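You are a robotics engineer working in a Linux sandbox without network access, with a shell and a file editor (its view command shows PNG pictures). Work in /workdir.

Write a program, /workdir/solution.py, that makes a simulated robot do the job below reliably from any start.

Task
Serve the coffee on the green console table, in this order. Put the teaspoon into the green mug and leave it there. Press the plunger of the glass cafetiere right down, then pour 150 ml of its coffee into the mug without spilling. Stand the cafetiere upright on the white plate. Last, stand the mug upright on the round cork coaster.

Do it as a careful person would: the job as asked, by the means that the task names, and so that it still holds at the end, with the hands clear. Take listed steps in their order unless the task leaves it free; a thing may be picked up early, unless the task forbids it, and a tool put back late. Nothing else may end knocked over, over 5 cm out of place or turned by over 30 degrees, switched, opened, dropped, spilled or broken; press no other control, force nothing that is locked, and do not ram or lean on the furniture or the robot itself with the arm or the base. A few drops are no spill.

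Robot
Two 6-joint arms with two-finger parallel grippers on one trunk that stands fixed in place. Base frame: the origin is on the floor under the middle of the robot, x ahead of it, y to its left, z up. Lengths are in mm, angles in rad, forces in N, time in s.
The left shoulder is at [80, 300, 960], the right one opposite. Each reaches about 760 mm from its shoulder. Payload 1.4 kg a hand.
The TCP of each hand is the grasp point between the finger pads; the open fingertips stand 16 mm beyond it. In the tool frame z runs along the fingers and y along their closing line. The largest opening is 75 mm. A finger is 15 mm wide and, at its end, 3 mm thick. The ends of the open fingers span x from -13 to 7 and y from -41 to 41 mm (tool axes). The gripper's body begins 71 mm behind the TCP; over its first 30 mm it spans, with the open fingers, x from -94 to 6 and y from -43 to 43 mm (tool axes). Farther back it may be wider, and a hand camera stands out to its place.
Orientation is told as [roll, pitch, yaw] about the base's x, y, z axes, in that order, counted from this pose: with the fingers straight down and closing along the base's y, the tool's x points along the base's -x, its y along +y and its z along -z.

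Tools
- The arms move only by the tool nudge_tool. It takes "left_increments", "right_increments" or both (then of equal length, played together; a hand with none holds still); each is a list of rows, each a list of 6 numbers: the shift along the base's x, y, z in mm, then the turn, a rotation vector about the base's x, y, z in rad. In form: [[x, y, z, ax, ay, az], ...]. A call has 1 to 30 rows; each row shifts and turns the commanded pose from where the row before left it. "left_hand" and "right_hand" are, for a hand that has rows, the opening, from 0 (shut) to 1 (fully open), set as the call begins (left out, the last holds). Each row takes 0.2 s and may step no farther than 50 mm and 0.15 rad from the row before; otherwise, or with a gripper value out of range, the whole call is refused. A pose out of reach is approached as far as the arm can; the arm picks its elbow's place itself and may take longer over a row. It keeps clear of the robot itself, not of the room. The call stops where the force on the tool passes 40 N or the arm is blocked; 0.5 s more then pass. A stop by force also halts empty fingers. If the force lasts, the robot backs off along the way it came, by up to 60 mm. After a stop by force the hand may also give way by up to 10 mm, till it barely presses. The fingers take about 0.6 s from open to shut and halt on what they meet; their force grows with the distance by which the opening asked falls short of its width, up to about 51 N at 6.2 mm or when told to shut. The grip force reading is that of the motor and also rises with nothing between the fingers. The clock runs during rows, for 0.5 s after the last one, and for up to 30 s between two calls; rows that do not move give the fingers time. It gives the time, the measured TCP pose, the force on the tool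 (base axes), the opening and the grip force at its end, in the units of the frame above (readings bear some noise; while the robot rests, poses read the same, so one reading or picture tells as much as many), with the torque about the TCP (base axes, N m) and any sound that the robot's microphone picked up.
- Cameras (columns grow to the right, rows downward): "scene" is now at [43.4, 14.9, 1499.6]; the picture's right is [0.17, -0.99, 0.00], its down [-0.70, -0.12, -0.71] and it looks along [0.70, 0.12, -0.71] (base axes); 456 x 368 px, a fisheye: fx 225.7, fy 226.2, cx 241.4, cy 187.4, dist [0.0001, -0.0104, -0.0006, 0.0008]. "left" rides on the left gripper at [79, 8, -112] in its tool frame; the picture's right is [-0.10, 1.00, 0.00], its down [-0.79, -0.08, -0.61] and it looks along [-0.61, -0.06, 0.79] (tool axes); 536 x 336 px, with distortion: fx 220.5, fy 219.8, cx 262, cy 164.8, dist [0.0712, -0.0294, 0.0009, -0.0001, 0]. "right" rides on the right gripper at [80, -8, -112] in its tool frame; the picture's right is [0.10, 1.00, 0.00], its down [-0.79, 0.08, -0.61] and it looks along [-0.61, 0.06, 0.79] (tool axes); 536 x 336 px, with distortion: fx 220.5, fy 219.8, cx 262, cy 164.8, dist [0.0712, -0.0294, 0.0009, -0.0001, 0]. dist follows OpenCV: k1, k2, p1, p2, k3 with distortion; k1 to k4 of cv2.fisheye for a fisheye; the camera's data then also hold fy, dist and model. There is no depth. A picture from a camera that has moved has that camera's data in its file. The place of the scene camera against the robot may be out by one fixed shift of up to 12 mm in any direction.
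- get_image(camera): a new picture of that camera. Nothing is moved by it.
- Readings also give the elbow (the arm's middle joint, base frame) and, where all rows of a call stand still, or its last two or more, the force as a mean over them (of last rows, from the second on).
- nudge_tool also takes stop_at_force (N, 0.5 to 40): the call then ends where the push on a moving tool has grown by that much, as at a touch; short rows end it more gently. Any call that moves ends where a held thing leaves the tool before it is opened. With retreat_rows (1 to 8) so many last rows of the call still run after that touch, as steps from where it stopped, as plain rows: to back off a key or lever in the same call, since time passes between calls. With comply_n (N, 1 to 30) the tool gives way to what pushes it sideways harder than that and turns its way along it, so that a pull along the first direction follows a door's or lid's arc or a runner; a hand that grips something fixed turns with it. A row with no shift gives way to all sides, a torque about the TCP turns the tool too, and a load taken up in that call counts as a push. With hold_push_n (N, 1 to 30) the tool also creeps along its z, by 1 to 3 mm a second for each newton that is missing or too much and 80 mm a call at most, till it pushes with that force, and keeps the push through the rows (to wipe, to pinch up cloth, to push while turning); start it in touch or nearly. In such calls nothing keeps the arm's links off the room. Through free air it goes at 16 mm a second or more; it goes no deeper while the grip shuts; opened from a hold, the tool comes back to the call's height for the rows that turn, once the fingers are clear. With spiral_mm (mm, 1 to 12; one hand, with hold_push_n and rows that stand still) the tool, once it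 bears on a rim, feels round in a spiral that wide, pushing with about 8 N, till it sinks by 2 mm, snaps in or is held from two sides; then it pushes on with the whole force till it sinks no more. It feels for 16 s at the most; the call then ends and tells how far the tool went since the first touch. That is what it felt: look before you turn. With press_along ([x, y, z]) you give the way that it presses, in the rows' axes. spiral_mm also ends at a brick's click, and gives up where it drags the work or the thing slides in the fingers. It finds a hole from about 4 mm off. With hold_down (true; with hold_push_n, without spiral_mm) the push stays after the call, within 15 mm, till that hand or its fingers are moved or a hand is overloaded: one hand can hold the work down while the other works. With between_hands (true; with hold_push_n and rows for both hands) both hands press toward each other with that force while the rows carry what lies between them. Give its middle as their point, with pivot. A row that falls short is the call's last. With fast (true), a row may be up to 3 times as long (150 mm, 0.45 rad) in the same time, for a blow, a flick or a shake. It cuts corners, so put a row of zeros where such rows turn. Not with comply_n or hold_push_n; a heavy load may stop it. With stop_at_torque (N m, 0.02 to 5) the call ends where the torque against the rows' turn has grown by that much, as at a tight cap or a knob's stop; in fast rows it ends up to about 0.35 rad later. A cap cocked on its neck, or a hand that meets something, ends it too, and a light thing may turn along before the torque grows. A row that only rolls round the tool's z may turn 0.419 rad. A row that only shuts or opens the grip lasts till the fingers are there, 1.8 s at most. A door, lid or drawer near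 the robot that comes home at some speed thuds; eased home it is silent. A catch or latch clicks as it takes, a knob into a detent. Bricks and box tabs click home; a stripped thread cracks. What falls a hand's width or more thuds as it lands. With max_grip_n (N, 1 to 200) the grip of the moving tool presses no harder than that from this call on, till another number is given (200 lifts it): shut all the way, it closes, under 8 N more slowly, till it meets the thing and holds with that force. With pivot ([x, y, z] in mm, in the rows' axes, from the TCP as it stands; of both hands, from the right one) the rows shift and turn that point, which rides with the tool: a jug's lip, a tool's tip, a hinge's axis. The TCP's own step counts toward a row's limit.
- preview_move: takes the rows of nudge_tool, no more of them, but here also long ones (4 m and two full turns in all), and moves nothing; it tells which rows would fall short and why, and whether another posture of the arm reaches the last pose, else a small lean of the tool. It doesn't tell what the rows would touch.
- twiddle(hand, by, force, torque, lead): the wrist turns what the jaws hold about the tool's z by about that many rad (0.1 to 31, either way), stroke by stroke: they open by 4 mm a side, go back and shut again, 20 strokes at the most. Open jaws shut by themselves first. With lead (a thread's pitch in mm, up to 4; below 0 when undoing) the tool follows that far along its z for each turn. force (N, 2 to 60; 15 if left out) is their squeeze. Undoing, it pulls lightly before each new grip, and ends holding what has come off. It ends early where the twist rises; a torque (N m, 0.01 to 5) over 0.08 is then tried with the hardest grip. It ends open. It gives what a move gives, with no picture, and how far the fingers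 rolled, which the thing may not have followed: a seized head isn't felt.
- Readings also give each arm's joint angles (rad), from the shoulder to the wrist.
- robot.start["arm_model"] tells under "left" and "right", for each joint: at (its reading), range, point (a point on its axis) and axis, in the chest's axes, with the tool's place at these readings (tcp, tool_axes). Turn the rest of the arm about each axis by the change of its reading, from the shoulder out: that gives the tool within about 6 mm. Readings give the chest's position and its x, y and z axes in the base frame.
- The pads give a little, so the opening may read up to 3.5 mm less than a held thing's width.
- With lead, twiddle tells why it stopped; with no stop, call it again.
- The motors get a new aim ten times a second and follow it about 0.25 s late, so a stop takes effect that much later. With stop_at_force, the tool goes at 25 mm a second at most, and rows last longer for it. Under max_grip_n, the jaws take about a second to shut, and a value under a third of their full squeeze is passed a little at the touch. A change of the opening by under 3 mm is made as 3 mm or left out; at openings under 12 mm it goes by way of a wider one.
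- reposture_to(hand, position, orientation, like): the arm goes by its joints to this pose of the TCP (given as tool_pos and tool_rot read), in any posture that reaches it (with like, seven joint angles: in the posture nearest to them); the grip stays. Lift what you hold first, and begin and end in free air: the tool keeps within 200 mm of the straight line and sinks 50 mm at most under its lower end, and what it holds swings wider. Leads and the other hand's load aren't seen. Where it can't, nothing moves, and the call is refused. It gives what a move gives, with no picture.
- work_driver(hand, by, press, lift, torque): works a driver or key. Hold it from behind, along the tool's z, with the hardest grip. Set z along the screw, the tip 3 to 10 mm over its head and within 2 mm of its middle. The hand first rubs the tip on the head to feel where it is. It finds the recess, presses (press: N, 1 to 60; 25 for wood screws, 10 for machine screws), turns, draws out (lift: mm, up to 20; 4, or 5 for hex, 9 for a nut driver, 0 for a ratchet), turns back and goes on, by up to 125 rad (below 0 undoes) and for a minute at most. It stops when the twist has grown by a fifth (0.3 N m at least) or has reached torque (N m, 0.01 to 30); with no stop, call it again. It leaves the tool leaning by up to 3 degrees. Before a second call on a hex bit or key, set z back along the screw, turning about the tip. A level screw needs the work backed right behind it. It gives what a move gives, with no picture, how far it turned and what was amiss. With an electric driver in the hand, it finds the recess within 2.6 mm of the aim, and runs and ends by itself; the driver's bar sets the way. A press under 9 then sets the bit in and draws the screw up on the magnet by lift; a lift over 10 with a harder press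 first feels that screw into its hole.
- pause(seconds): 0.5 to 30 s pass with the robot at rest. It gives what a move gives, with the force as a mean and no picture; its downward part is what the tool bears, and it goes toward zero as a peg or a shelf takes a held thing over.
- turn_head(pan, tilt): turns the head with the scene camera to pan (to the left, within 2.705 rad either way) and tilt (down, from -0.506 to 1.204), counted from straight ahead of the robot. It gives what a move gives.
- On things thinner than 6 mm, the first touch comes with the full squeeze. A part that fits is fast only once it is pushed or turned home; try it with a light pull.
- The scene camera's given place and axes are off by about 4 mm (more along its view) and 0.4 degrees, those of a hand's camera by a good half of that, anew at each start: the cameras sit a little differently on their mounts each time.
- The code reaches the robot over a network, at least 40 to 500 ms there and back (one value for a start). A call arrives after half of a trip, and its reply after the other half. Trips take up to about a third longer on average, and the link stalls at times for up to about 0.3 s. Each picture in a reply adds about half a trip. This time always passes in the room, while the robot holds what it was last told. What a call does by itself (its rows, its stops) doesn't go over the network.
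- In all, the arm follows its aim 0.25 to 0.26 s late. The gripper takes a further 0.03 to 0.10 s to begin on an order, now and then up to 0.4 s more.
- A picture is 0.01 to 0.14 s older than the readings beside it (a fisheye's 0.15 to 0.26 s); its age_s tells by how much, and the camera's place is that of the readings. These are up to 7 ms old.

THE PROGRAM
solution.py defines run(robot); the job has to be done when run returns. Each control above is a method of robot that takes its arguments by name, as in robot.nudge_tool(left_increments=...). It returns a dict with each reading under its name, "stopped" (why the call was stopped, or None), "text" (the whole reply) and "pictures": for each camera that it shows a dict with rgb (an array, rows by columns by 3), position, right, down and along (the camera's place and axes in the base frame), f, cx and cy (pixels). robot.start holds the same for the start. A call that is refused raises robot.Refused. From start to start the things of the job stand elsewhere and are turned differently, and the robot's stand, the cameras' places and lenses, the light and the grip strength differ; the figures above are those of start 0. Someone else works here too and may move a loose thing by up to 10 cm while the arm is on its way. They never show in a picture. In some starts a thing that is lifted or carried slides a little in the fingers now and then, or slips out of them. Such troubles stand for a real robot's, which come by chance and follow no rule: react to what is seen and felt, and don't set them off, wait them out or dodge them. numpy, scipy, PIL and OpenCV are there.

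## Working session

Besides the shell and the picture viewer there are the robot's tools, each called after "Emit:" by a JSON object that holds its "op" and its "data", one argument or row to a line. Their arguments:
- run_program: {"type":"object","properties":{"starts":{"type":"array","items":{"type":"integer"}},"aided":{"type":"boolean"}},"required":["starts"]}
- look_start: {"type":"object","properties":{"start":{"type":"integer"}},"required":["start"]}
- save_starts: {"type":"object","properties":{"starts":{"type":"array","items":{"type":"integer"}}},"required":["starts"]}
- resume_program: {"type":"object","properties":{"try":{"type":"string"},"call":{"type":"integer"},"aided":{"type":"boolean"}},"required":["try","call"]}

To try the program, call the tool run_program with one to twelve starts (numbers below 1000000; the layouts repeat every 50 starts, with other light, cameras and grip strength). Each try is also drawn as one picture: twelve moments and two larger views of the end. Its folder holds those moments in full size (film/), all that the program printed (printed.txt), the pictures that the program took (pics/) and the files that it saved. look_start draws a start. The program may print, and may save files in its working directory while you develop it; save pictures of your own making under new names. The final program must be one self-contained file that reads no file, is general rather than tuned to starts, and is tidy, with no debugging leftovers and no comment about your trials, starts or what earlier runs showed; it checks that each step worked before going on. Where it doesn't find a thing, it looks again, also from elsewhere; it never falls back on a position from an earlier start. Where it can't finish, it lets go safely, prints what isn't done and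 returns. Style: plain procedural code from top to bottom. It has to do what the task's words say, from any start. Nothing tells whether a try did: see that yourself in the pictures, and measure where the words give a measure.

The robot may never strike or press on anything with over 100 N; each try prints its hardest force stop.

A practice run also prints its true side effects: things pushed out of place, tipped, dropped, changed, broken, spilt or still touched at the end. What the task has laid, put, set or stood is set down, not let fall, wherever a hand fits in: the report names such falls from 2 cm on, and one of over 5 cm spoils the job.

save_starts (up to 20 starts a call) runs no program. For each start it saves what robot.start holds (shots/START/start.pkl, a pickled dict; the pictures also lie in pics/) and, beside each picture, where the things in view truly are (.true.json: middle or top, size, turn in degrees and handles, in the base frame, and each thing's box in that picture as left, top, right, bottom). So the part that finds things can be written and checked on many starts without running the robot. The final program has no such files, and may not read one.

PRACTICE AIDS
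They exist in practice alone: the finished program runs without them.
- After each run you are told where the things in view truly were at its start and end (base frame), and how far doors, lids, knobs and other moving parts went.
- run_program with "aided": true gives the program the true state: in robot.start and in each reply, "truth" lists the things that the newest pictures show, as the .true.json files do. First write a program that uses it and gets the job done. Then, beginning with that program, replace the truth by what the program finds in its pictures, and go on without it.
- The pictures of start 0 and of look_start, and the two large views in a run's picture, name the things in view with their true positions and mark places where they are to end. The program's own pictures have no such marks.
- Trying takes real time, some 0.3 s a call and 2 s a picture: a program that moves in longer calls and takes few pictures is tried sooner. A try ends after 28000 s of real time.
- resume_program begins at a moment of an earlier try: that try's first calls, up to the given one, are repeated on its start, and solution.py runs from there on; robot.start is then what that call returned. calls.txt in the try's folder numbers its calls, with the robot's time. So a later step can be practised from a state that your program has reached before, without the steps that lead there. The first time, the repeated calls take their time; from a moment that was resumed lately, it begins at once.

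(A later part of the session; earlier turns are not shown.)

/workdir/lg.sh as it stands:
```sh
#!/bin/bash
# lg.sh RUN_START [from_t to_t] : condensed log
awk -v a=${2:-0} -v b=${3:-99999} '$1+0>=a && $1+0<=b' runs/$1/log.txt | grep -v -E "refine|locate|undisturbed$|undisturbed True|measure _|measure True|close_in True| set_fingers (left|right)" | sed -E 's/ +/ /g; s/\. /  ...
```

```bash
cd /workdir; cat vw.py lv.py | head -60; W=190 ./lg.sh 037_start120 60 130; ls runs/037_start120
```

```text
# vw.py RUN scale cols idx[:names]... : draw logged views (estimate as before the refine; with + after refine)
exec(open('/workdir/dv.py').read())
def logged(run,i):
    V,mount=pickle.load(open(f'/workdir/runs/{run}/views.pkl','rb'))
    cam,pic,rd,x,cov,known,knob,base=V[i][:8]
    s=SimpleNamespace(reading=rd,x=x.copy(),cov=cov.copy(),known=set(known),knob=knob,base=dict(base),mount=mount,held=None,lean=None,handled=set(),poured=0.,clutter=np.zeros((0,5)))
    if len(V[i])>8: vars(s).update(V[i][8])
    return s,make_view(s,cam,pic)
def sheet(ims,cols):
    H=max(i.shape[0] for i in ims);W=max(i.shape[1] for i in ims)
    ims=[np.pad(i,((0,H-i.shape[0]),(0,W-i.shape[1]),(0,0))) for i in ims]
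    while len(ims)%cols: ims.append(ims[0]*0)
    cv2.imwrite('/workdir/v/a.png',np.vstack([np.hstack(ims[i:i+cols]) for i in range(0,len(ims),cols)]))
if __name__=='__main__':
    run,sc,cols=sys.argv[1],float(sys.argv[2]),int(sys.argv[3]);ims=[]
    for a in sys.argv[4:]:
        r=run
        if '/' in a: r,a=a.split('/')
        s,v=logged(r,int(a.strip('+-')))
        if '+' in a: refine(s,v,sorted(s.known))
        im=draw(s,v,[] if '-' in a else sorted(s.known),sc);cv2.putText(im,r[-7:]+' '+a,(4,16),0,.5,(0,255,255),1);ims.append(im)
    sheet(ims,cols)
# lv.py: all program sources + logged views
import pickle,time,sys,glob,re,functools
for f in('p1','p2','p3','p4','p5','p6'): exec(open(f'/workdir/src/{f}.py').read())
np.set_printoptions(precision=2,suppress=True,linewidth=170)
@functools.lru_cache(2)
def _V(run): return pickle.load(open(f'/workdir/runs/{run}/views.pkl','rb'))
def logged(run,i):
    V,mount=_V(run);cam,pic,rd,x,cov,known,knob,base=V[i][:8]
    s=SimpleNamespace(reading=rd,x=x.copy(),cov=cov.copy(),known=set(known),knob=knob,base=dict(base),mount=mount,held=None,lean=None,handled=set(),poured=0.,clutter=np.zeros((0,5)))
    if len(V[i])>8: vars(s).update(pickle.loads(pickle.dumps(V[i][8])))
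    return s,make_view(s,cam,pic)
def sheet(ims,cols):
    H=max(i.shape[0] for i in ims);W=max(i.shape[1] for i in ims)
    ims=[np.pad(i,((0,H-i.shape[0]),(0,W-i.shape[1]),(0,0))) for i in ims]
    while len(ims)%cols: ims.append(ims[0]*0)
    cv2.imwrite('/workdir/v/a.png',np.vstack([np.hstack(ims[i:i+cols]) for i in range(0,len(ims),cols)]))
 60.6  l 6 <[581 135 1061] h-6 p18 r-2> err [-1.9 -0.8 -2.3] [0.2 0.1 -0.1] lag 2 F [6.2,-1.5,1.7] gap 25.8 0.1 w0.0 
 60.6 peep -0.35
 60.6 travel left <[630 145 1080] h-31 p36 r-90> 0
 65.8  l 20 <[630 145 1080] h-31 p36 r-90> err [-0.3 0.5 1.7] [0 -0.3 0.2] lag 3 F [-12.3,-0.4,-5.5] gap 0.0 39.0 w0.0 
 65.8 pic 11 left
 65.8 part mug [-0.1 0.2 0.3] 0.63
 65.8 LEAN -12
 65.8 ML 0 
 65.8 -> peep True
 65.8 -> spoon_into_mug True
 65.8 travel left <[310 410 1100] h-25 p38 r0> gap=0
 73.3  l 28 <[310 410 1100] h-25 p38 r-0> err [-0.6 0.1 -0.4] [0.2 0.2 -0.2] lag 3 F [3.3,0.3,0.3] gap 0.0 39.3 w0.0 
 73.3 pic 12 scene
 73.3 pic 13 left
 73.3 pic 14 right
 73.3 AT coaster [526.5 289.2 4] mug [632.5 126.7 52] plate [544.3 -238.7 -2.2] pot [551.6 -62.7 94] knob 327.0 lean -64 ml 0
 73.3 SNAP 2 calls 34
 73.3 press_plunger
 73.3 take_knob left -0.64 0.00
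 73.3 close_in left pot <[0 0 329] h-130 p-0 r-0> _ 52.00
 73.3 travel left <[495 -21 1241] h-36 p-0 r-0> 52.00
 81.0  l 24 <[495 -21 1241] h-36 p-0 r0> err [-1 0.9 2.3] [-0.2 0 0.1] lag 4 F [-5.3,4.8,-4.5] gap 52.4 0.0 w0.0 
 81.0 pic 15 scene
 81.0 pic 16 right
 81.0 pic 17 left
 84.0  l 5 <[552 -63 1241] h-36 p-0 r0> err [-0.7 -0.3 1.5] [-0.2 -0.3 -0.1] lag 5 F [-7.6,5.3,-5.7] gap 52.4 0.0 w0.0 
 85.6 -> set_fingers 24.10
 85.6 -> take_knob True
 85.6 push_home left -0.64 0.00
 90.4  l 20 <[552 -63 1123] h-36 p2 r-0> err [-0.7 -0.1 5.8] [-0.7 -0.9 0.2] lag 47 F [-6.1,4.1,0.1] gap 24.1 51.2 w-3.0 
 92.1  l 5 <[552 -63 1123] h-36 p2 r-0> err [0.5 1.3 -1] [0.2 0.3 0.4] lag 67 F [-1.9,0.3,5.2] gap 24.1 51.1 w-5.0 
 93.8  l 5 <[552 -63 1123] h-36 p2 r-0> err [0.8 1.4 -2.1] [0.1 0.2 0.3] lag 95 F [0.4,-1.0,9.2] gap 24.1 51.7 w-7.0 
 95.2  l 2 <[552 -63 1123] h-36 p2 r-0> err [0.2 0.6 1.9] [-0.4 -0.3 -0] lag 3 F [-3.8,2.6,0.5] gap 24.1 51.0 w0.0 
 95.2 -> push_home 120.90
 95.2 let_go left 52.00 [0 0 -70]
 96.5  l 1 <[552 -63 1123] h-36 p2 r-0> err [0.1 0.8 1.8] [-0 0.1 0] lag 5 F [1.1,-0.1,0.3] gap 24.1 51.5 w0.0 
 98.0 -> set_fingers 52.00
 99.7  l 5 <[496 -21 1125] h-36 p2 r-0> err [0.7 -0.3 -3.3] [0.3 0.5 0.3] lag 5 F [6.7,-4.7,1.9] gap 52.0 0.1 w0.0 
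 99.7 pic 18 left
 99.7 knob_height _
 99.7 -> knob_height 211.00
 99.7 -> press_plunger True
 99.7 travel left <[310 410 1100] h-25 p38 r0> gap=0
 106.3  l 26 <[310 410 1100] h-25 p38 r-0> err [0.4 0.4 -1.1] [-0.1 0.3 0.2] lag 2 F [1.8,-1.2,-0.3] gap 0.0 38.9 w0.0 
 106.3 pic 19 scene
 106.3 pic 20 left
 106.3 pic 21 right
 106.3 AT coaster [526.8 288.8 4.1] mug [632.9 125.9 52.3] plate [544.4 -239.3 -2.3] pot [551.7 -63.2 94.1] knob 209.0 lean -64 ml 0
 106.3 SNAP 3 calls 52
 106.3 pour_coffee
 106.3 place_mug
 106.3 move_mug (2.55,<[-38 -14 92] h-69 p35 r-0>,[500 108 0.9])
 106.3 lift_mug <[-38 -14 92] h-69 p35 r-0>
 106.3 close_in left mug <[-38 -14 92] h-69 p35 r-0> _ 36.00
 106.3 travel left <[578 100 1069] h-17 p35 r-0> 36.00
 126.2  l 27 <[578 100 1069] h-17 p35 r0> err [1.3 0.7 3.9] [-0 -0.2 0.1] lag 5 F [-4.6,1.3,-2.6] gap 36.0 0.1 w0.0 
 126.2 pic 22 scene
 126.2 pic 23 right
 126.2 pic 24 left
 129.7  l 4 <[600 93 1018] h-18 p35 r-0> err [-0.3 1.7 1.1] [-0.2 -0.1 -0.1] lag 8 F [-0.4,-0.4,2.1] gap 36.0 0.1 w0.0 
calls.txt
film
film.png
log.txt
moves.pkl
pics
printed.txt
snap_1.pkl
snap_10.pkl
snap_11.pkl
snap_12.pkl
snap_2.pkl
snap_3.pkl
snap_4.pkl
snap_5.pkl
snap_6.pkl
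snap_7.pkl
snap_8.pkl
snap_9.pkl
solution.py
views.pkl
```

```bash
cd /workdir; export OMP_NUM_THREADS=1 OPENBLAS_NUM_THREADS=1; python vw.py 037_start120 1.5 2 31+ 37+ 43+ 55+; cat src/p2.py
```

```text
# ---------------------------------------------------------------- outlines of the things
# A thing's frame has its origin on the table; x points to the handle of the mug or the cafetiere, and along the
# spoon to the tip of its bowl. An outline is a table with a row for each edge point: place, tangent, the side from
# which it can be seen, distance from that place to the silhouette, the shade inside, and whether yaw leaves it alone.

GREEN, WHITE, CORK, STEEL, BLACK, DARK, WOOD, LIGHT = range(8)
KNOB_UP, KNOB_DOWN = 327.0, 209.0
BODY = {"mug": (43.0, 100.0), "pot": (47.0, 185.0)}     # radius and height of what hides other things
MUG_WALL = np.array([(40.5, 9), (42, 30), (42.3, 60), (43, 98)])
MUG_HANDLE = [(48, 86), (60, 85), (72, 78), (77, 62), (75, 45), (65, 32), (48, 28)]
POT_HANDLE = [(55, 137), (80, 138), (90, 134), (95, 122), (95, 55), (92, 45), (84, 39), (55, 30)]
SPOON_STEM = np.array([(-116, 1.5, 4.5), (-92, 2, 4.5), (-68, 6, 3.5), (-48, 11, 2.8), (-30, 13, 2.5)])


def resample(points, n):
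    points = np.array(points, float)
    along = np.r_[0, np.cumsum(length(np.diff(points, axis=0)))]
    return np.stack([np.interp(np.linspace(0, along[-1], n), along, column) for column in points.T], 1)


def upright(profile):
    """Points (x, z) of a profile as points of the plane y = 0."""
    return np.outer(profile[:, 0], EX) + np.outer(profile[:, 1], UP)


def edge(points, shade, radius=0.0, facing=0.0, is_round=False, tangent=None):
    """Outline rows for a curve that runs anticlockwise round its shade, as the viewer sees it."""
    rows = np.zeros((len(points), 12))
    rows[:, :3], rows[:, 6:9], rows[:, 9], rows[:, 10], rows[:, 11] = points, facing, radius, shade, is_round
    rows[:, 3:6] = unit(np.gradient(points, axis=0)) if tangent is None else tangent
    return rows


def tube(points, shade, radius, **kind):
    tangent = unit(np.gradient(points, axis=0))
    return np.vstack([edge(points, shade, radius, tangent=side * tangent, **kind) for side in (1, -1)])


def circle(radius, height, shade, n, outward=0.0, sense=1):
    """A level circle, seen from outside (outward 1), from across the middle (-1) or from anywhere (0)."""
    spokes = toward(np.arange(n) * 2 * np.pi / n)
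    return edge(radius * spokes + height * UP, shade, facing=outward * spokes, is_round=True,
                tangent=sense * np.cross(UP, spokes))


def knob_outline(height, n=8):
    angles = np.arange(n) * 2 * np.pi / n
    return np.vstack([edge(np.tile(height * UP, (n, 1)), BLACK, 12.0, is_round=True,
                           tangent=np.outer(np.cos(angles), UP) + np.outer(np.sin(angles), across))
                      for across in (EX, EY)])


def rim_outline(n):
    return np.vstack([circle(40.3, 99.7, GREEN, n, 1, -1), circle(40, 98, LIGHT, n, -1)])


def mug_outline():
    wall = resample(MUG_WALL, 10)
    return np.vstack([tube(wall[:, 1:] * UP, GREEN, wall[:, 0], is_round=True), circle(36.5, 1, GREEN, 16, 1),
                      rim_outline(32), tube(upright(resample(MUG_HANDLE, 12)), GREEN, 5.0)])


def pot_outline(knob):
    heights = np.outer([35, 44, 53, 62], UP)
    parts = [knob_outline(knob), circle(49, 178, STEEL, 16, -1), tube(upright(resample(POT_HANDLE, 22)), DARK, 5.7),
             tube(np.outer([168, 174, 180], UP), STEEL, 49.0, is_round=True), tube(heights, BLACK, 43.0, is_round=True)]
    for middle in np.arange(4) * np.pi / 2:         # the coffee shows between the four steel straps
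        spokes = toward(middle + np.linspace(-30, 30, 5) * DEG)
        parts.append(edge(47 * spokes + 29 * UP, BLACK, facing=spokes, is_round=True))
        for side in (-1, 1):
            spoke = toward(middle + side * 37.5 * DEG)
            parts.append(edge(48 * spoke + heights, BLACK, facing=spoke, tangent=side * UP))
    return np.vstack(parts)


def spoon_outline():
    stem = resample(SPOON_STEM, 12)
    bowl = toward(np.linspace(-145, 145, 13) * DEG) * [21, 14, 0] + 8 * UP
    end = edge(np.array([(-118, 2, 1.5), (-118, 0, 1.5), (-118, -2, 1.5)]), STEEL)
    return np.vstack([tube(upright(stem), STEEL, stem[:, 2]), edge(bowl, STEEL, is_round=True), end])


def outline(s, name):
    if name == "pot":
        return pot_outline(s.knob)
    return {"mug": mug_outline, "spoon": spoon_outline, "plate": lambda: circle(99, 19, WHITE, 40),
            "coaster": lambda: circle(50, 3, CORK, 28)}[name]()


def behind_cylinder(points, eye, radius, height):
    """Whether an upright cylinder at the origin stands between points and the eye."""
    ray = eye - points
    t = np.clip(-np.sum(points[..., :2] * ray[..., :2], -1) / np.sum(ray[..., :2] ** 2, -1), 0, 1)
    nearest = points + t[..., None] * ray
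    depth = np.sqrt(np.maximum(radius ** 2 - np.sum(nearest[..., :2] ** 2, -1), 0))
    return (t > 0) & (depth > 0) & (nearest[..., 2] - depth * ray[..., 2] / length(ray[..., :2]) < height)


def silhouette(rows, eye, name):
    """Edge points of an outline as seen from the eye (in the thing's frame), their outward normals, and which show."""
    sight = eye - rows[:, :3]
    tangent, radius = rows[:, 3:6], rows[:, 9:10]
    square = sight - tangent * np.sum(sight * tangent, -1, keepdims=True)
    near = np.clip(radius / length(square)[..., None], 0, 0.95)
    normal = unit(np.cross(tangent, sight)) * np.sqrt(1 - near ** 2) + unit(square) * near
    points = rows[:, :3] + radius * normal
    shows = np.sum(unit(sight) * rows[:, 6:9], -1) >= 0.25 * length(rows[:, 6:9])
    if name in BODY:
        sticks_out = length(rows[:, :2]) > BODY[name][0] + 4
        shows &= ~(sticks_out & behind_cylinder(points, eye, *BODY[name]))
    return points, normal, shows


# ---------------------------------------------------------------- pictures
# One Kalman filter holds what is uncertain: the joints' offsets, the cameras' mounts and the places of the things.

SLOT = {"left": slice(0, 6), "right": slice(6, 12), "left camera": slice(12, 18), "right camera": slice(18, 24),
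        "scene camera": slice(24, 30), "mug": slice(30, 33), "pot": slice(33, 36), "spoon": slice(36, 39),
        "plate": slice(39, 42), "coaster": slice(42, 45)}
THINGS = ("mug", "pot", "plate", "coaster", "spoon")
SPREAD = np.r_[[2 * DEG] * 12, ([1.5] * 3 + [0.2 * DEG] * 3) * 2, [7.0] * 3, [0.3 * DEG] * 3,
               [6.0, 6.0, 8 * DEG] * 5]
DRIFT = np.r_[[0.2 * DEG] * 12, [0.0] * 12, [0.5] * 3, [0.0] * 3, [0.4, 0.4, 0.5 * DEG] * 5]     # from picture to picture
ENOUGH_SUPPORT = {"mug": 0.3, "pot": 0.17, "plate": 0.4, "coaster": 0.25, "spoon": 0.3}
ENOUGH_EVIDENCE = {"mug": 10.0, "pot": 12.0, "plate": 10.0, "coaster": 10.0, "spoon": 17.0}


def forget(s, name):
    """Make a part of the estimate as uncertain as it was at first."""
    s.cov[SLOT[name], :] = s.cov[:, SLOT[name]] = 0
    doubt(s, name, SPREAD[SLOT[name]])


def doubt(s, name, spread):
    """Add to the uncertainty of a part of the estimate."""
    s.cov = s.cov.copy()
    s.cov[SLOT[name], SLOT[name]] += np.diag(np.square(spread))


def place(s, name):
    return np.r_[s.x[SLOT[name]][:2], s.base[name]]


def yaw(s, name):
    return wrap(s.x[SLOT[name]][2])


def true_joints(s, hand):
    return joints_for(hand, read_pose(s.reading, hand)) + s.x[SLOT[hand]]


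def camera_as_read(picture):
    return np.array(picture["position"], float), np.array([picture[k] for k in ("right", "down", "along")], float).T


def camera_pose(view, x):
    mount = x[SLOT[view.name + " camera"]]
    if view.name == "scene":
        return view.mount[0] + mount[:3], spin(mount[3:]) @ view.mount[1]
    tool = tool_pose(view.name, view.joints + x[SLOT[view.name]])
    return compose(tool, (view.mount[0] + mount[:3], spin(mount[3:]) @ view.mount[1]))


def project(view, camera, points):
    """Pixels of points; those that the lens cannot show land far outside the picture."""
    x, y, z = np.moveaxis((points - camera[0]) @ camera[1], -1, 0)
    lens, k, r = view.picture, view.picture["dist"], np.hypot(x, y) + 1e-9
    angle = np.arctan2(r, z)
    if lens["model"] == "fisheye":
        scale = angle * np.polyval([k[3], k[2], k[1], k[0], 1], angle ** 2) / r
    else:
        t = np.tan(np.minimum(angle, 1.45))
        scale = t * np.polyval([k[4], k[1], k[0], 1], np.minimum(t * t, 2.4)) / r
    return np.stack([lens["cx"] + lens["f"] * x * scale, lens["cy"] + lens["fy"] * y * scale], -1)


def shade_maps(rgb):
    """How much each pixel looks like each shade, after balancing the picture on its bright grey parts."""
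    image = cv2.GaussianBlur(np.float32(rgb), (0, 0), 0.7)
    pixels = image[::4, ::4].reshape(-1, 3)
    grey = pixels[(pixels.max(1) < 1.6 * pixels.min(1)) & (pixels.max(1) < 245) & (pixels.min(1) > 70)]
    white = np.median(grey[grey[:, 1] >= np.median(grey[:, 1])], 0) if len(grey) > 200 else [162, 150, 142]
    r, g, b = np.moveaxis(image / np.float32(white), -1, 0)
    red, yellow, bright = (r - g) / (r + g + 0.07), (g - b) / (g + b + 0.07), np.maximum(r, g)
    green = ramp(yellow - red, 0.08, 0.36)
    return np.stack([green, ramp(b, 0.35, 1.2), ramp(g, 0.38, 0.58) * ramp(yellow, 0.04, 0.12) * ramp(red, 0.0, 0.06),
                     ramp(red, 0.23, 0.05) * ramp(bright, 0.1, 0.3) * (1 - green), ramp(bright, 0.7, 0.15) * (1 - green),
                     ramp(bright, 0.9, 0.3) * ramp(red, 0.25, 0.08) * (1 - green), ramp(red, 0.12, 0.19),
                     np.log(bright + 0.03)])


def robot_mask(s, view):
    """The pixels that the robot itself covers."""
    camera, mask = camera_pose(view, s.x), np.zeros(view.picture["rgb"].shape[:2], np.uint8)
    ring = toward(np.arange(10) * np.pi / 5)
    for hand in SIDE:
        gap, shapes = s.reading[hand + "_finger_gap"], []
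        if hand == view.name:
            shapes.append(np.array(list(product((8, -94), (-45, 45), (-70, -100)))))
            finger = np.array([(7, 0, 16), (7, 3, 16), (-5, 3, 16), (7, 7, -8), (7, 0, -70), (7, 12, -30),
                               (-60, 0, -40), (-60, 14, -40), (7, 12, -70)]) + gap / 2 * EY
            root = np.array([(7, 12, -30), (7, 32, -58), (7, 32, -72), (7, 0, -72), (-50, 20, -50)]) + gap / 2 * EY
            shapes += [part * [1, side, 1] for part in (finger, root) for side in (-1, 1)]
            outlines = [project(view, view.mount, shape) for shape in shapes]
        else:
            balls = arm_balls(hand, true_joints(s, hand), gap)
            outlines = []
            for ball in balls[unit(balls[:, :3] - camera[0]) @ camera[1][:, 2] > 0.3]:
                sight = unit(ball[:3] - camera[0])
                across = unit(np.cross(sight, camera[1][:, 0]))
                outlines.append(project(view, camera, ball[:3] + (ball[3] + 6) * ring @ [across, np.cross(sight, across), sight]))
        for points in outlines:
            cv2.fillConvexPoly(mask, cv2.convexHull(np.int32(np.round(points))), 1)
    return cv2.dilate(mask, np.ones((7, 7), np.uint8)) > 0


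def make_view(s, name, picture):
    view = SimpleNamespace(name=name, picture=picture, mount=camera_as_read(picture), shades=shade_maps(picture["rgb"]))
    if name != "scene":
        view.joints = joints_for(name, compose(view.mount, inverse(s.mount[name])))
        view.mount = s.mount[name]
    view.shades[:, robot_mask(s, view)] = np.nan
    return view


def sample(view, shade, pixels):
    """Shade values at pixels; NaN outside the picture and on the robot."""
    where = np.broadcast_arrays(shade, pixels[..., 1], pixels[..., 0])
    return map_coordinates(view.shades, where, order=1, cval=np.nan)


def hidden_by_others(s, name, points, eye):
    hidden = np.zeros(points.shape[:-1], bool)
    for other in BODY:
        if other != name and other in s.known:
            hidden |= behind_cylinder(points - place(s, other), eye - place(s, other), *BODY[other])
    return hidden


def contrasts(s, view, name, rows, spots):
    """For each spot (x, y, yaw) and outline row: the shade inside less that outside; NaN where it cannot be seen."""
    camera = camera_pose(view, s.x)
    origin, angle = np.c_[spots[:, :2], np.full(len(spots), s.base[name])][:, None], spots[:, 2:]
    points, normal, shows = silhouette(rows, yawed(camera[0] - origin, -angle), name)
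    points, normal = origin + yawed(points, angle), yawed(normal, angle)
    step = np.clip(length(points - camera[0]) / 160, 2.5, 5.0)[..., None]
    depth = np.where(rows[:, 9:10] > 0, np.minimum(step, rows[:, 9:10]), step)
    inside, outside = (sample(view, rows[:, 10], project(view, camera, points + d * normal)) for d in (-depth, step))
    return np.where(shows & ~hidden_by_others(s, name, points, camera[0]), inside - outside, np.nan)


def scores(s, views, name, rows, spots):
    """The evidence for a thing at each spot: edges that show count for it, edges that are missing against it."""
    parts = np.array_split(spots, 1 + len(spots) // 2000)
    return sum(np.concatenate([np.nansum(contrasts(s, view, name, rows, part) - 0.15, 1) for part in parts])
               for view in views)


def support(s, views, name, spot):
    """The mean contrast of a thing's outline at a spot; it is low as well where little of it can be seen."""
    rows = outline(s, name)
    found = np.hstack([contrasts(s, view, name, rows, spot[None]) for view in views])
    return np.nansum(found) / max(np.isfinite(found).sum(), 0.25 * len(rows))


def search(s, views, name, middle, reach):
    """The best spot (x, y, yaw) for a thing within reach (along x and y) of a place."""
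    rows = outline(s, name)
    xs, ys = (middle[i] + np.arange(-reach[i], reach[i] + 1, 5.0) for i in (0, 1))
    spots = np.array(list(product(xs, ys, [0.0])))
    if len(s.clutter):
        spots = spots[spots[:, 0] < np.maximum(np.interp(spots[:, 1], s.clutter[:, 1], s.clutter[:, 0]) - 45, xs[0] + 1)]
    spots = spots[np.argsort(-scores(s, views, name, rows[rows[:, 11] > 0][::2], spots))[:60]]
    if not rows[:, 11].all():
        spots = (spots[:, None] + np.outer(np.arange(-180, 180, 5) * DEG, UP)).reshape(-1, 3)
    best = spots[np.argmax(scores(s, views, name, rows, spots))]
    spots = best + np.array(list(product([-2.0, 0, 2], [-2.0, 0, 2], np.arange(-4, 5, 2) * DEG)))
    return spots[np.argmax(scores(s, views, name, rows, spots))]


def find_edges(view, shade, pixels, normal, reach):
    """How far along its normal each edge point finds the sharpest fall of its shade, and how sharp that is."""
    offsets = np.arange(-reach - 2, reach + 2.01, 0.5)
    profile = sample(view, shade[:, None], pixels[:, None] + offsets[:, None] * normal[:, None])
    fall, offsets = np.nan_to_num(profile[:, :-6] - profile[:, 6:]), offsets[3:-3]
    best = np.argmax((fall * (1 - 0.3 * (offsets / (reach + 1)) ** 2))[:, 1:-1], 1) + 1
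    before, peak, after = (fall[np.arange(len(best)), best + i] for i in (-1, 0, 1))
    between = np.clip((after - before) / np.maximum(2 * peak - before - after, 1e-3), -1, 1)
    return offsets[best] + 0.25 * between, np.clip(peak, 0, 1)


def expected_edges(s, view, outlines, layout, step):
    """Shades, pixels and normals of the outlines' edge points, the pixels' slopes along step, and whose they are.

    layout(step) gives the pose of the camera and the poses of the things; step counts in standard deviations.
    """
    (eye, _), poses = layout(step)
    tables = []
    for (name, rows), (origin, axes) in zip(outlines.items(), poses):
        points, normal, shows = silhouette(rows, (eye - origin) @ axes, name)
        shows &= ~hidden_by_others(s, name, origin + points @ axes.T, eye)
        tables.append(np.c_[points, points + 0.2 * normal, points + 0.2 * rows[:, 3:6], rows[:, 10]][shows])

    def pixels_at(step, first=0):
        camera, poses = layout(step)
        return project(view, camera, np.vstack([origin + table[:, first:first + 3] @ axes.T
                                                for table, (origin, axes) in zip(tables, poses)]))

    pixels = pixels_at(step)
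    normal = unit(pixels_at(step, 6) - pixels)[:, ::-1] * [1, -1]
    normal *= np.sign(np.sum((pixels_at(step, 3) - pixels) * normal, 1))[:, None]
    slopes = np.stack([(pixels_at(step + 0.01 * way) - pixels) * 100 for way in np.eye(len(step))], -1)
    owner = np.repeat(np.arange(len(tables)), [len(table) for table in tables])
    return np.vstack(tables)[:, 9], pixels, normal, slopes, owner


def rough_fit(view, shade, pixels, normal, slopes):
    """Search the ways in which the estimate moves the picture most; gives the best step, in standard deviations."""
    inside = np.isfinite(sample(view, shade, pixels))
    if inside.sum() < 10:
        return np.zeros(slopes.shape[-1])
    _, size, ways = np.linalg.svd(slopes[inside].reshape(-1, slopes.shape[-1]), full_matrices=False)
    size, ways, chance = size[:7] / np.sqrt(inside.sum()), ways[:7], np.random.default_rng(0)
    slopes, tries = slopes @ ways.T, int(np.clip(np.prod(np.maximum(size, 1)) * 8, 60, 4000))
    steps = 1.3 * chance.normal(size=(tries, len(size)))
    for scatter in (5.0, 3.0, 2.0, 1.0, 0.0):
        moved = pixels + np.einsum("nij,kj->kni", slopes, steps)
        contrast = sample(view, shade, moved - 2.5 * normal) - sample(view, shade, moved + 2.5 * normal)
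        best = steps[np.argsort(0.3 * length(steps) ** 2 - np.nansum(contrast, 1))[:tries // 40]]
        steps = np.vstack([best] + [best + chance.normal(size=best.shape) * np.minimum(0.7, 0.6 * scatter / size)
                                    for _ in range(24)])
    return best[0] @ ways


def fit(s, view, outlines, layout, n, swell=0.7):
    """The step of n numbers that lays the outlines on a picture, its covariance, and the mean strength of the edges.

    Besides, each outline as a whole may seem shifted by about a pixel, and swollen by so many pixels.
    """
    step = rough_fit(view, *expected_edges(s, view, outlines, layout, np.zeros(n))[:4])
    step = np.r_[step, np.zeros(3 * len(outlines))]
    for reach in (6, 4, 3, 2, 2):
        shade, pixels, normal, slopes, owner = expected_edges(s, view, outlines, layout, step[:n])
        miss, strength = find_edges(view, shade, pixels, normal, reach)
        slopes = np.einsum("ni,nij->nj", normal, slopes)
        miss = miss + slopes @ step[:n]
        slack = np.c_[normal, np.ones(len(normal))] * [0.9, 0.9, swell]
        slopes = np.hstack([slopes] + [slack * (owner == i)[:, None] for i in range(len(outlines))])
        for _ in range(5):
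            weight = 0.5 * strength ** 2 / (1 + ((miss - slopes @ step) / (0.4 * reach + 0.4)) ** 2) ** 2
            information = slopes.T @ (slopes * weight[:, None]) + np.eye(len(step))
            step = np.linalg.solve(information, slopes.T @ (weight * miss))
    return step[:n], np.linalg.inv(information)[:n, :n], strength.sum() / max(len(strength), 1)


def refine(s, view, names):
    """Update the estimate with what a picture shows of these things."""
    if not names:
        return
    drift = DRIFT.copy()
    for hand in SIDE:
        drift[SLOT[hand]] *= hand == view.name
    root = np.linalg.cholesky(s.cov + np.diag(drift ** 2 + 1e-12))

    def layout(step):
        x = s.x + root @ step
        return camera_pose(view, x), [(np.r_[x[SLOT[name]][:2], s.base[name]], spin(UP * x[SLOT[name]][2])) for name in names]

    step, cov, _ = fit(s, view, {name: outline(s, name) for name in names}, layout, len(s.x))
    s.x, s.cov = s.x + root @ step, root @ cov @ root.T


def find_part(s, view, name, rows, pose, spread, swell=0.7):
    """The shift (of about this spread) that lays a part of a thing in this pose on a picture, and its edges' strength."""
    camera = camera_pose(view, s.x)
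    step, _, strength = fit(s, view, {name: rows}, lambda step: (camera, [shifted(pose, spread * step)]), 3, swell)
    return spread * step, strength
```

View /workdir/v/a.png

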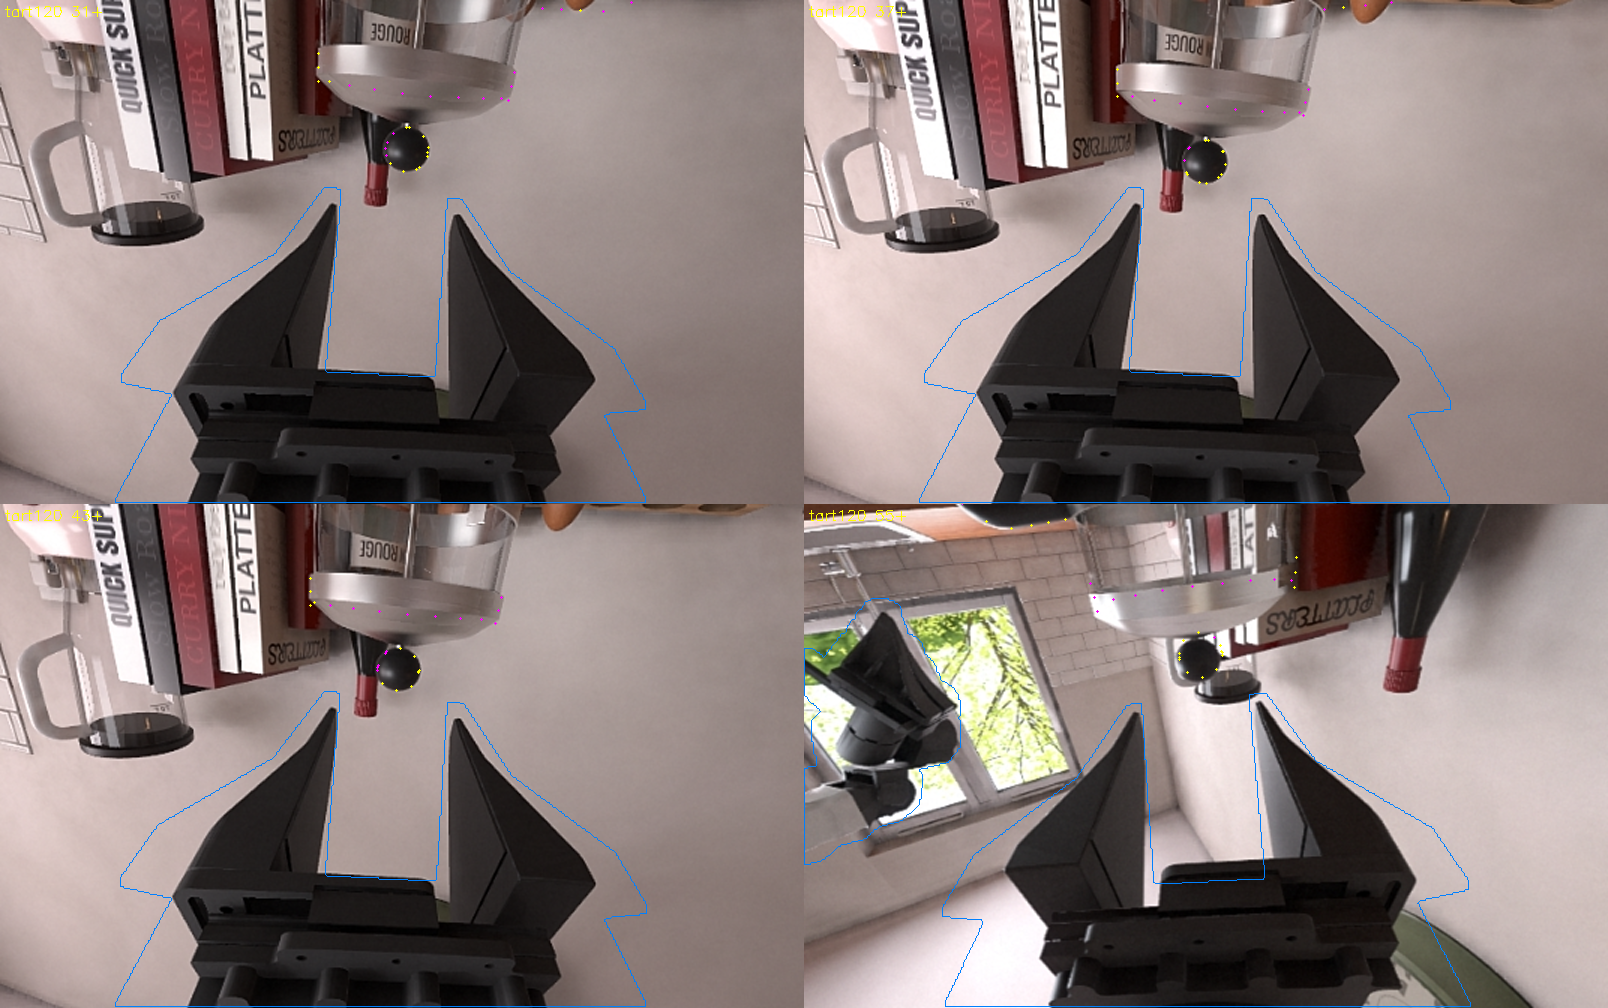

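```bash
cd /workdir; cat pl.sh; for r in 116 118 122 121 110 129; do echo "== $r"; grep -E " ML |  r [0-9]+ <" runs/037_start$r/log.txt | awk '/ML/{printf "%s[%s] ", $1,$3; next}' ; echo; done; W=150 ./pl.sh 037_start116 | tail -75
```

```text
#!/bin/bash
# pl.sh RUN : the cafetiere's part of the log
W=${W:-170} ./lg.sh $1 | grep -E "> take_pot|set_down|stopped|LIKE|> sits| r [0-9]+ .*w[5-9]|> fill_mug|pour_on|knob \[| ML " | grep -v " r 4 " | awk '/pour_on -/{p=1;c=0} /-> pour_on/{p=0} {c++; if(!p||c<5) print}' | head -${N:-50}
== 116
64.6[0] 225.5[0] 234.7[0] 236.9[0] 239.3[0] 241.6[0] 244.0[0] 246.2[0] 248.5[0] 250.8[0] 253.1[0] 255.4[0] 257.8[0] 260.1[0] 262.4[0] 264.7[0] 267.0[0] 269.2[0] 271.4[31] 273.8[66] 276.1[0] 278.3[114] 280.6[151] 291.8[165] 
== 118
59.5[0] 197.4[0] 207.1[0] 209.1[0] 211.2[0] 213.3[0] 215.3[0] 217.3[0] 219.4[0] 221.4[0] 223.4[0] 225.5[0] 227.5[0] 229.5[0] 231.7[0] 233.7[0] 235.9[16] 237.9[27] 240.0[54] 242.0[80] 244.2[110] 246.2[134] 248.4[145] 253.6[162] 
== 122
55.2[0] 236.7[0] 244.5[0] 246.3[0] 248.0[0] 249.7[0] 251.4[0] 253.2[0] 254.8[0] 256.6[0] 258.3[0] 260.1[0] 261.7[0] 263.4[0] 265.1[0] 266.8[0] 268.6[-2] 270.3[13] 272.0[0] 273.7[77] 275.4[110] 277.1[127] 278.8[140] 280.5[144] 286.5[159] 
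== 121
98.1[0] 300.9[0] 310.9[0] 313.1[0] 315.3[0] 317.6[0] 319.8[0] 321.9[0] 324.1[0] 326.2[0] 328.4[0] 330.5[0] 332.9[0] 335.1[0] 337.3[0] 339.4[0] 341.6[0] 343.9[9] 345.9[37] 348.1[79] 350.3[107] 352.4[128] 358.6[145] 365.4[143] 
== 110
64.5[0] 171.3[0] 180.6[0] 182.8[0] 184.8[0] 186.8[0] 188.8[0] 191.0[0] 192.9[0] 194.9[0] 196.9[0] 198.9[0] 201.0[0] 203.0[0] 205.0[0] 207.1[0] 209.0[1] 211.0[23] 213.0[60] 215.0[80] 217.1[117] 219.0[125] 221.0[137] 223.0[140] 225.0[146] 230.2[158] 
== 129
59.0[0] 168.3[0] 176.8[0] 178.7[0] 180.5[0] 182.3[0] 184.2[0] 185.9[0] 187.8[0] 189.7[0] 191.5[0] 193.3[0] 195.2[0] 197.0[0] 198.8[0] 200.7[0] 202.6[1] 204.4[37] 206.2[56] 208.0[88] 209.8[103] 211.6[126] 213.4[137] 215.2[142] 217.1[158] 222.2[155] 
 64.6 ML 0 
 143.0 set_down left [500 80 -3]
 218.5 -> take_pot True
 225.5 ML 0 tilt 1.2
 231.4  r 19 <[441 -133 1010] h-34 p18 r2> err [-3.1 -0.1 -4] [-0.5 0.8 0.2] lag 64 F [-2.5,-5.2,-11.4] gap 11.8 52.7 w8.7 
 231.4 LIKE 0.79 [-4 6]
 231.4 -> sits_firmly True
 234.7  r 10 <[492 -114 1089] h-18 p13 r-44> err [-2.1 -0.2 -2.7] [-0.6 0.7 0.4] lag 59 F [-6.9,-7.2,-12.4] gap 11.8 51.9 w8.7 
 234.7 pour_on -1.66 0.79
 234.7 ML 0 tilt 45.6
 234.7 part knob [-0.7 -2.9 -2.2] 0.62
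 234.7 part knob [-1.4 -2.5 -1.5] 0.62
 280.6 -> pour_on 1.21
 291.8 ML 165 tilt 55.6
 291.8 part knob [-0.4 -0.3 -2.3] 0.51
 291.8 part knob [-0.9 -0.1 -1.8] 0.51
 291.8 -> fill_mug 0.97
 295.6  r 12 <[441 -133 1010] h-34 p18 r2> err [-0.3 -0.3 -1.8] [0 0.3 -0.2] lag 49 F [-2.8,-9.0,-9.7] gap 11.8 51.9 w7.1 
 295.6 LIKE 0.94 [-1 -2]
 295.6 -> sits_firmly True
 301.3  r 9 <[575 -270 1026] h36 p18 r2> err [-2.3 -0.8 -3.2] [0.3 0.5 -0.2] lag 48 F [-6.0,2.0,-9.4] gap 11.8 51.8 w7.1 
 301.3 LIKE 0.78 [-1 0]
 301.3 -> sits_firmly True
 305.0  r 6 <[610 -435 1026] h41 p18 r2> err [-2.5 -2.6 -1] [0 0.3 -0.6] lag 39 F [-11.6,8.2,-11.3] gap 11.8 52.2 w7.1 
 306.3  r 1 <[610 -435 1026] h41 p18 r2> err [-0.3 0.9 -1] [0.2 0.4 0.1] lag 40 F [-1.8,2.0,-8.9] gap 11.8 52.1 w7.2 
 306.3 set_down right [540.1 -369.3 -0.9]
 390.2 -> sits_firmly True
 394.1 set_down left [554.1 251.8 -3]
```

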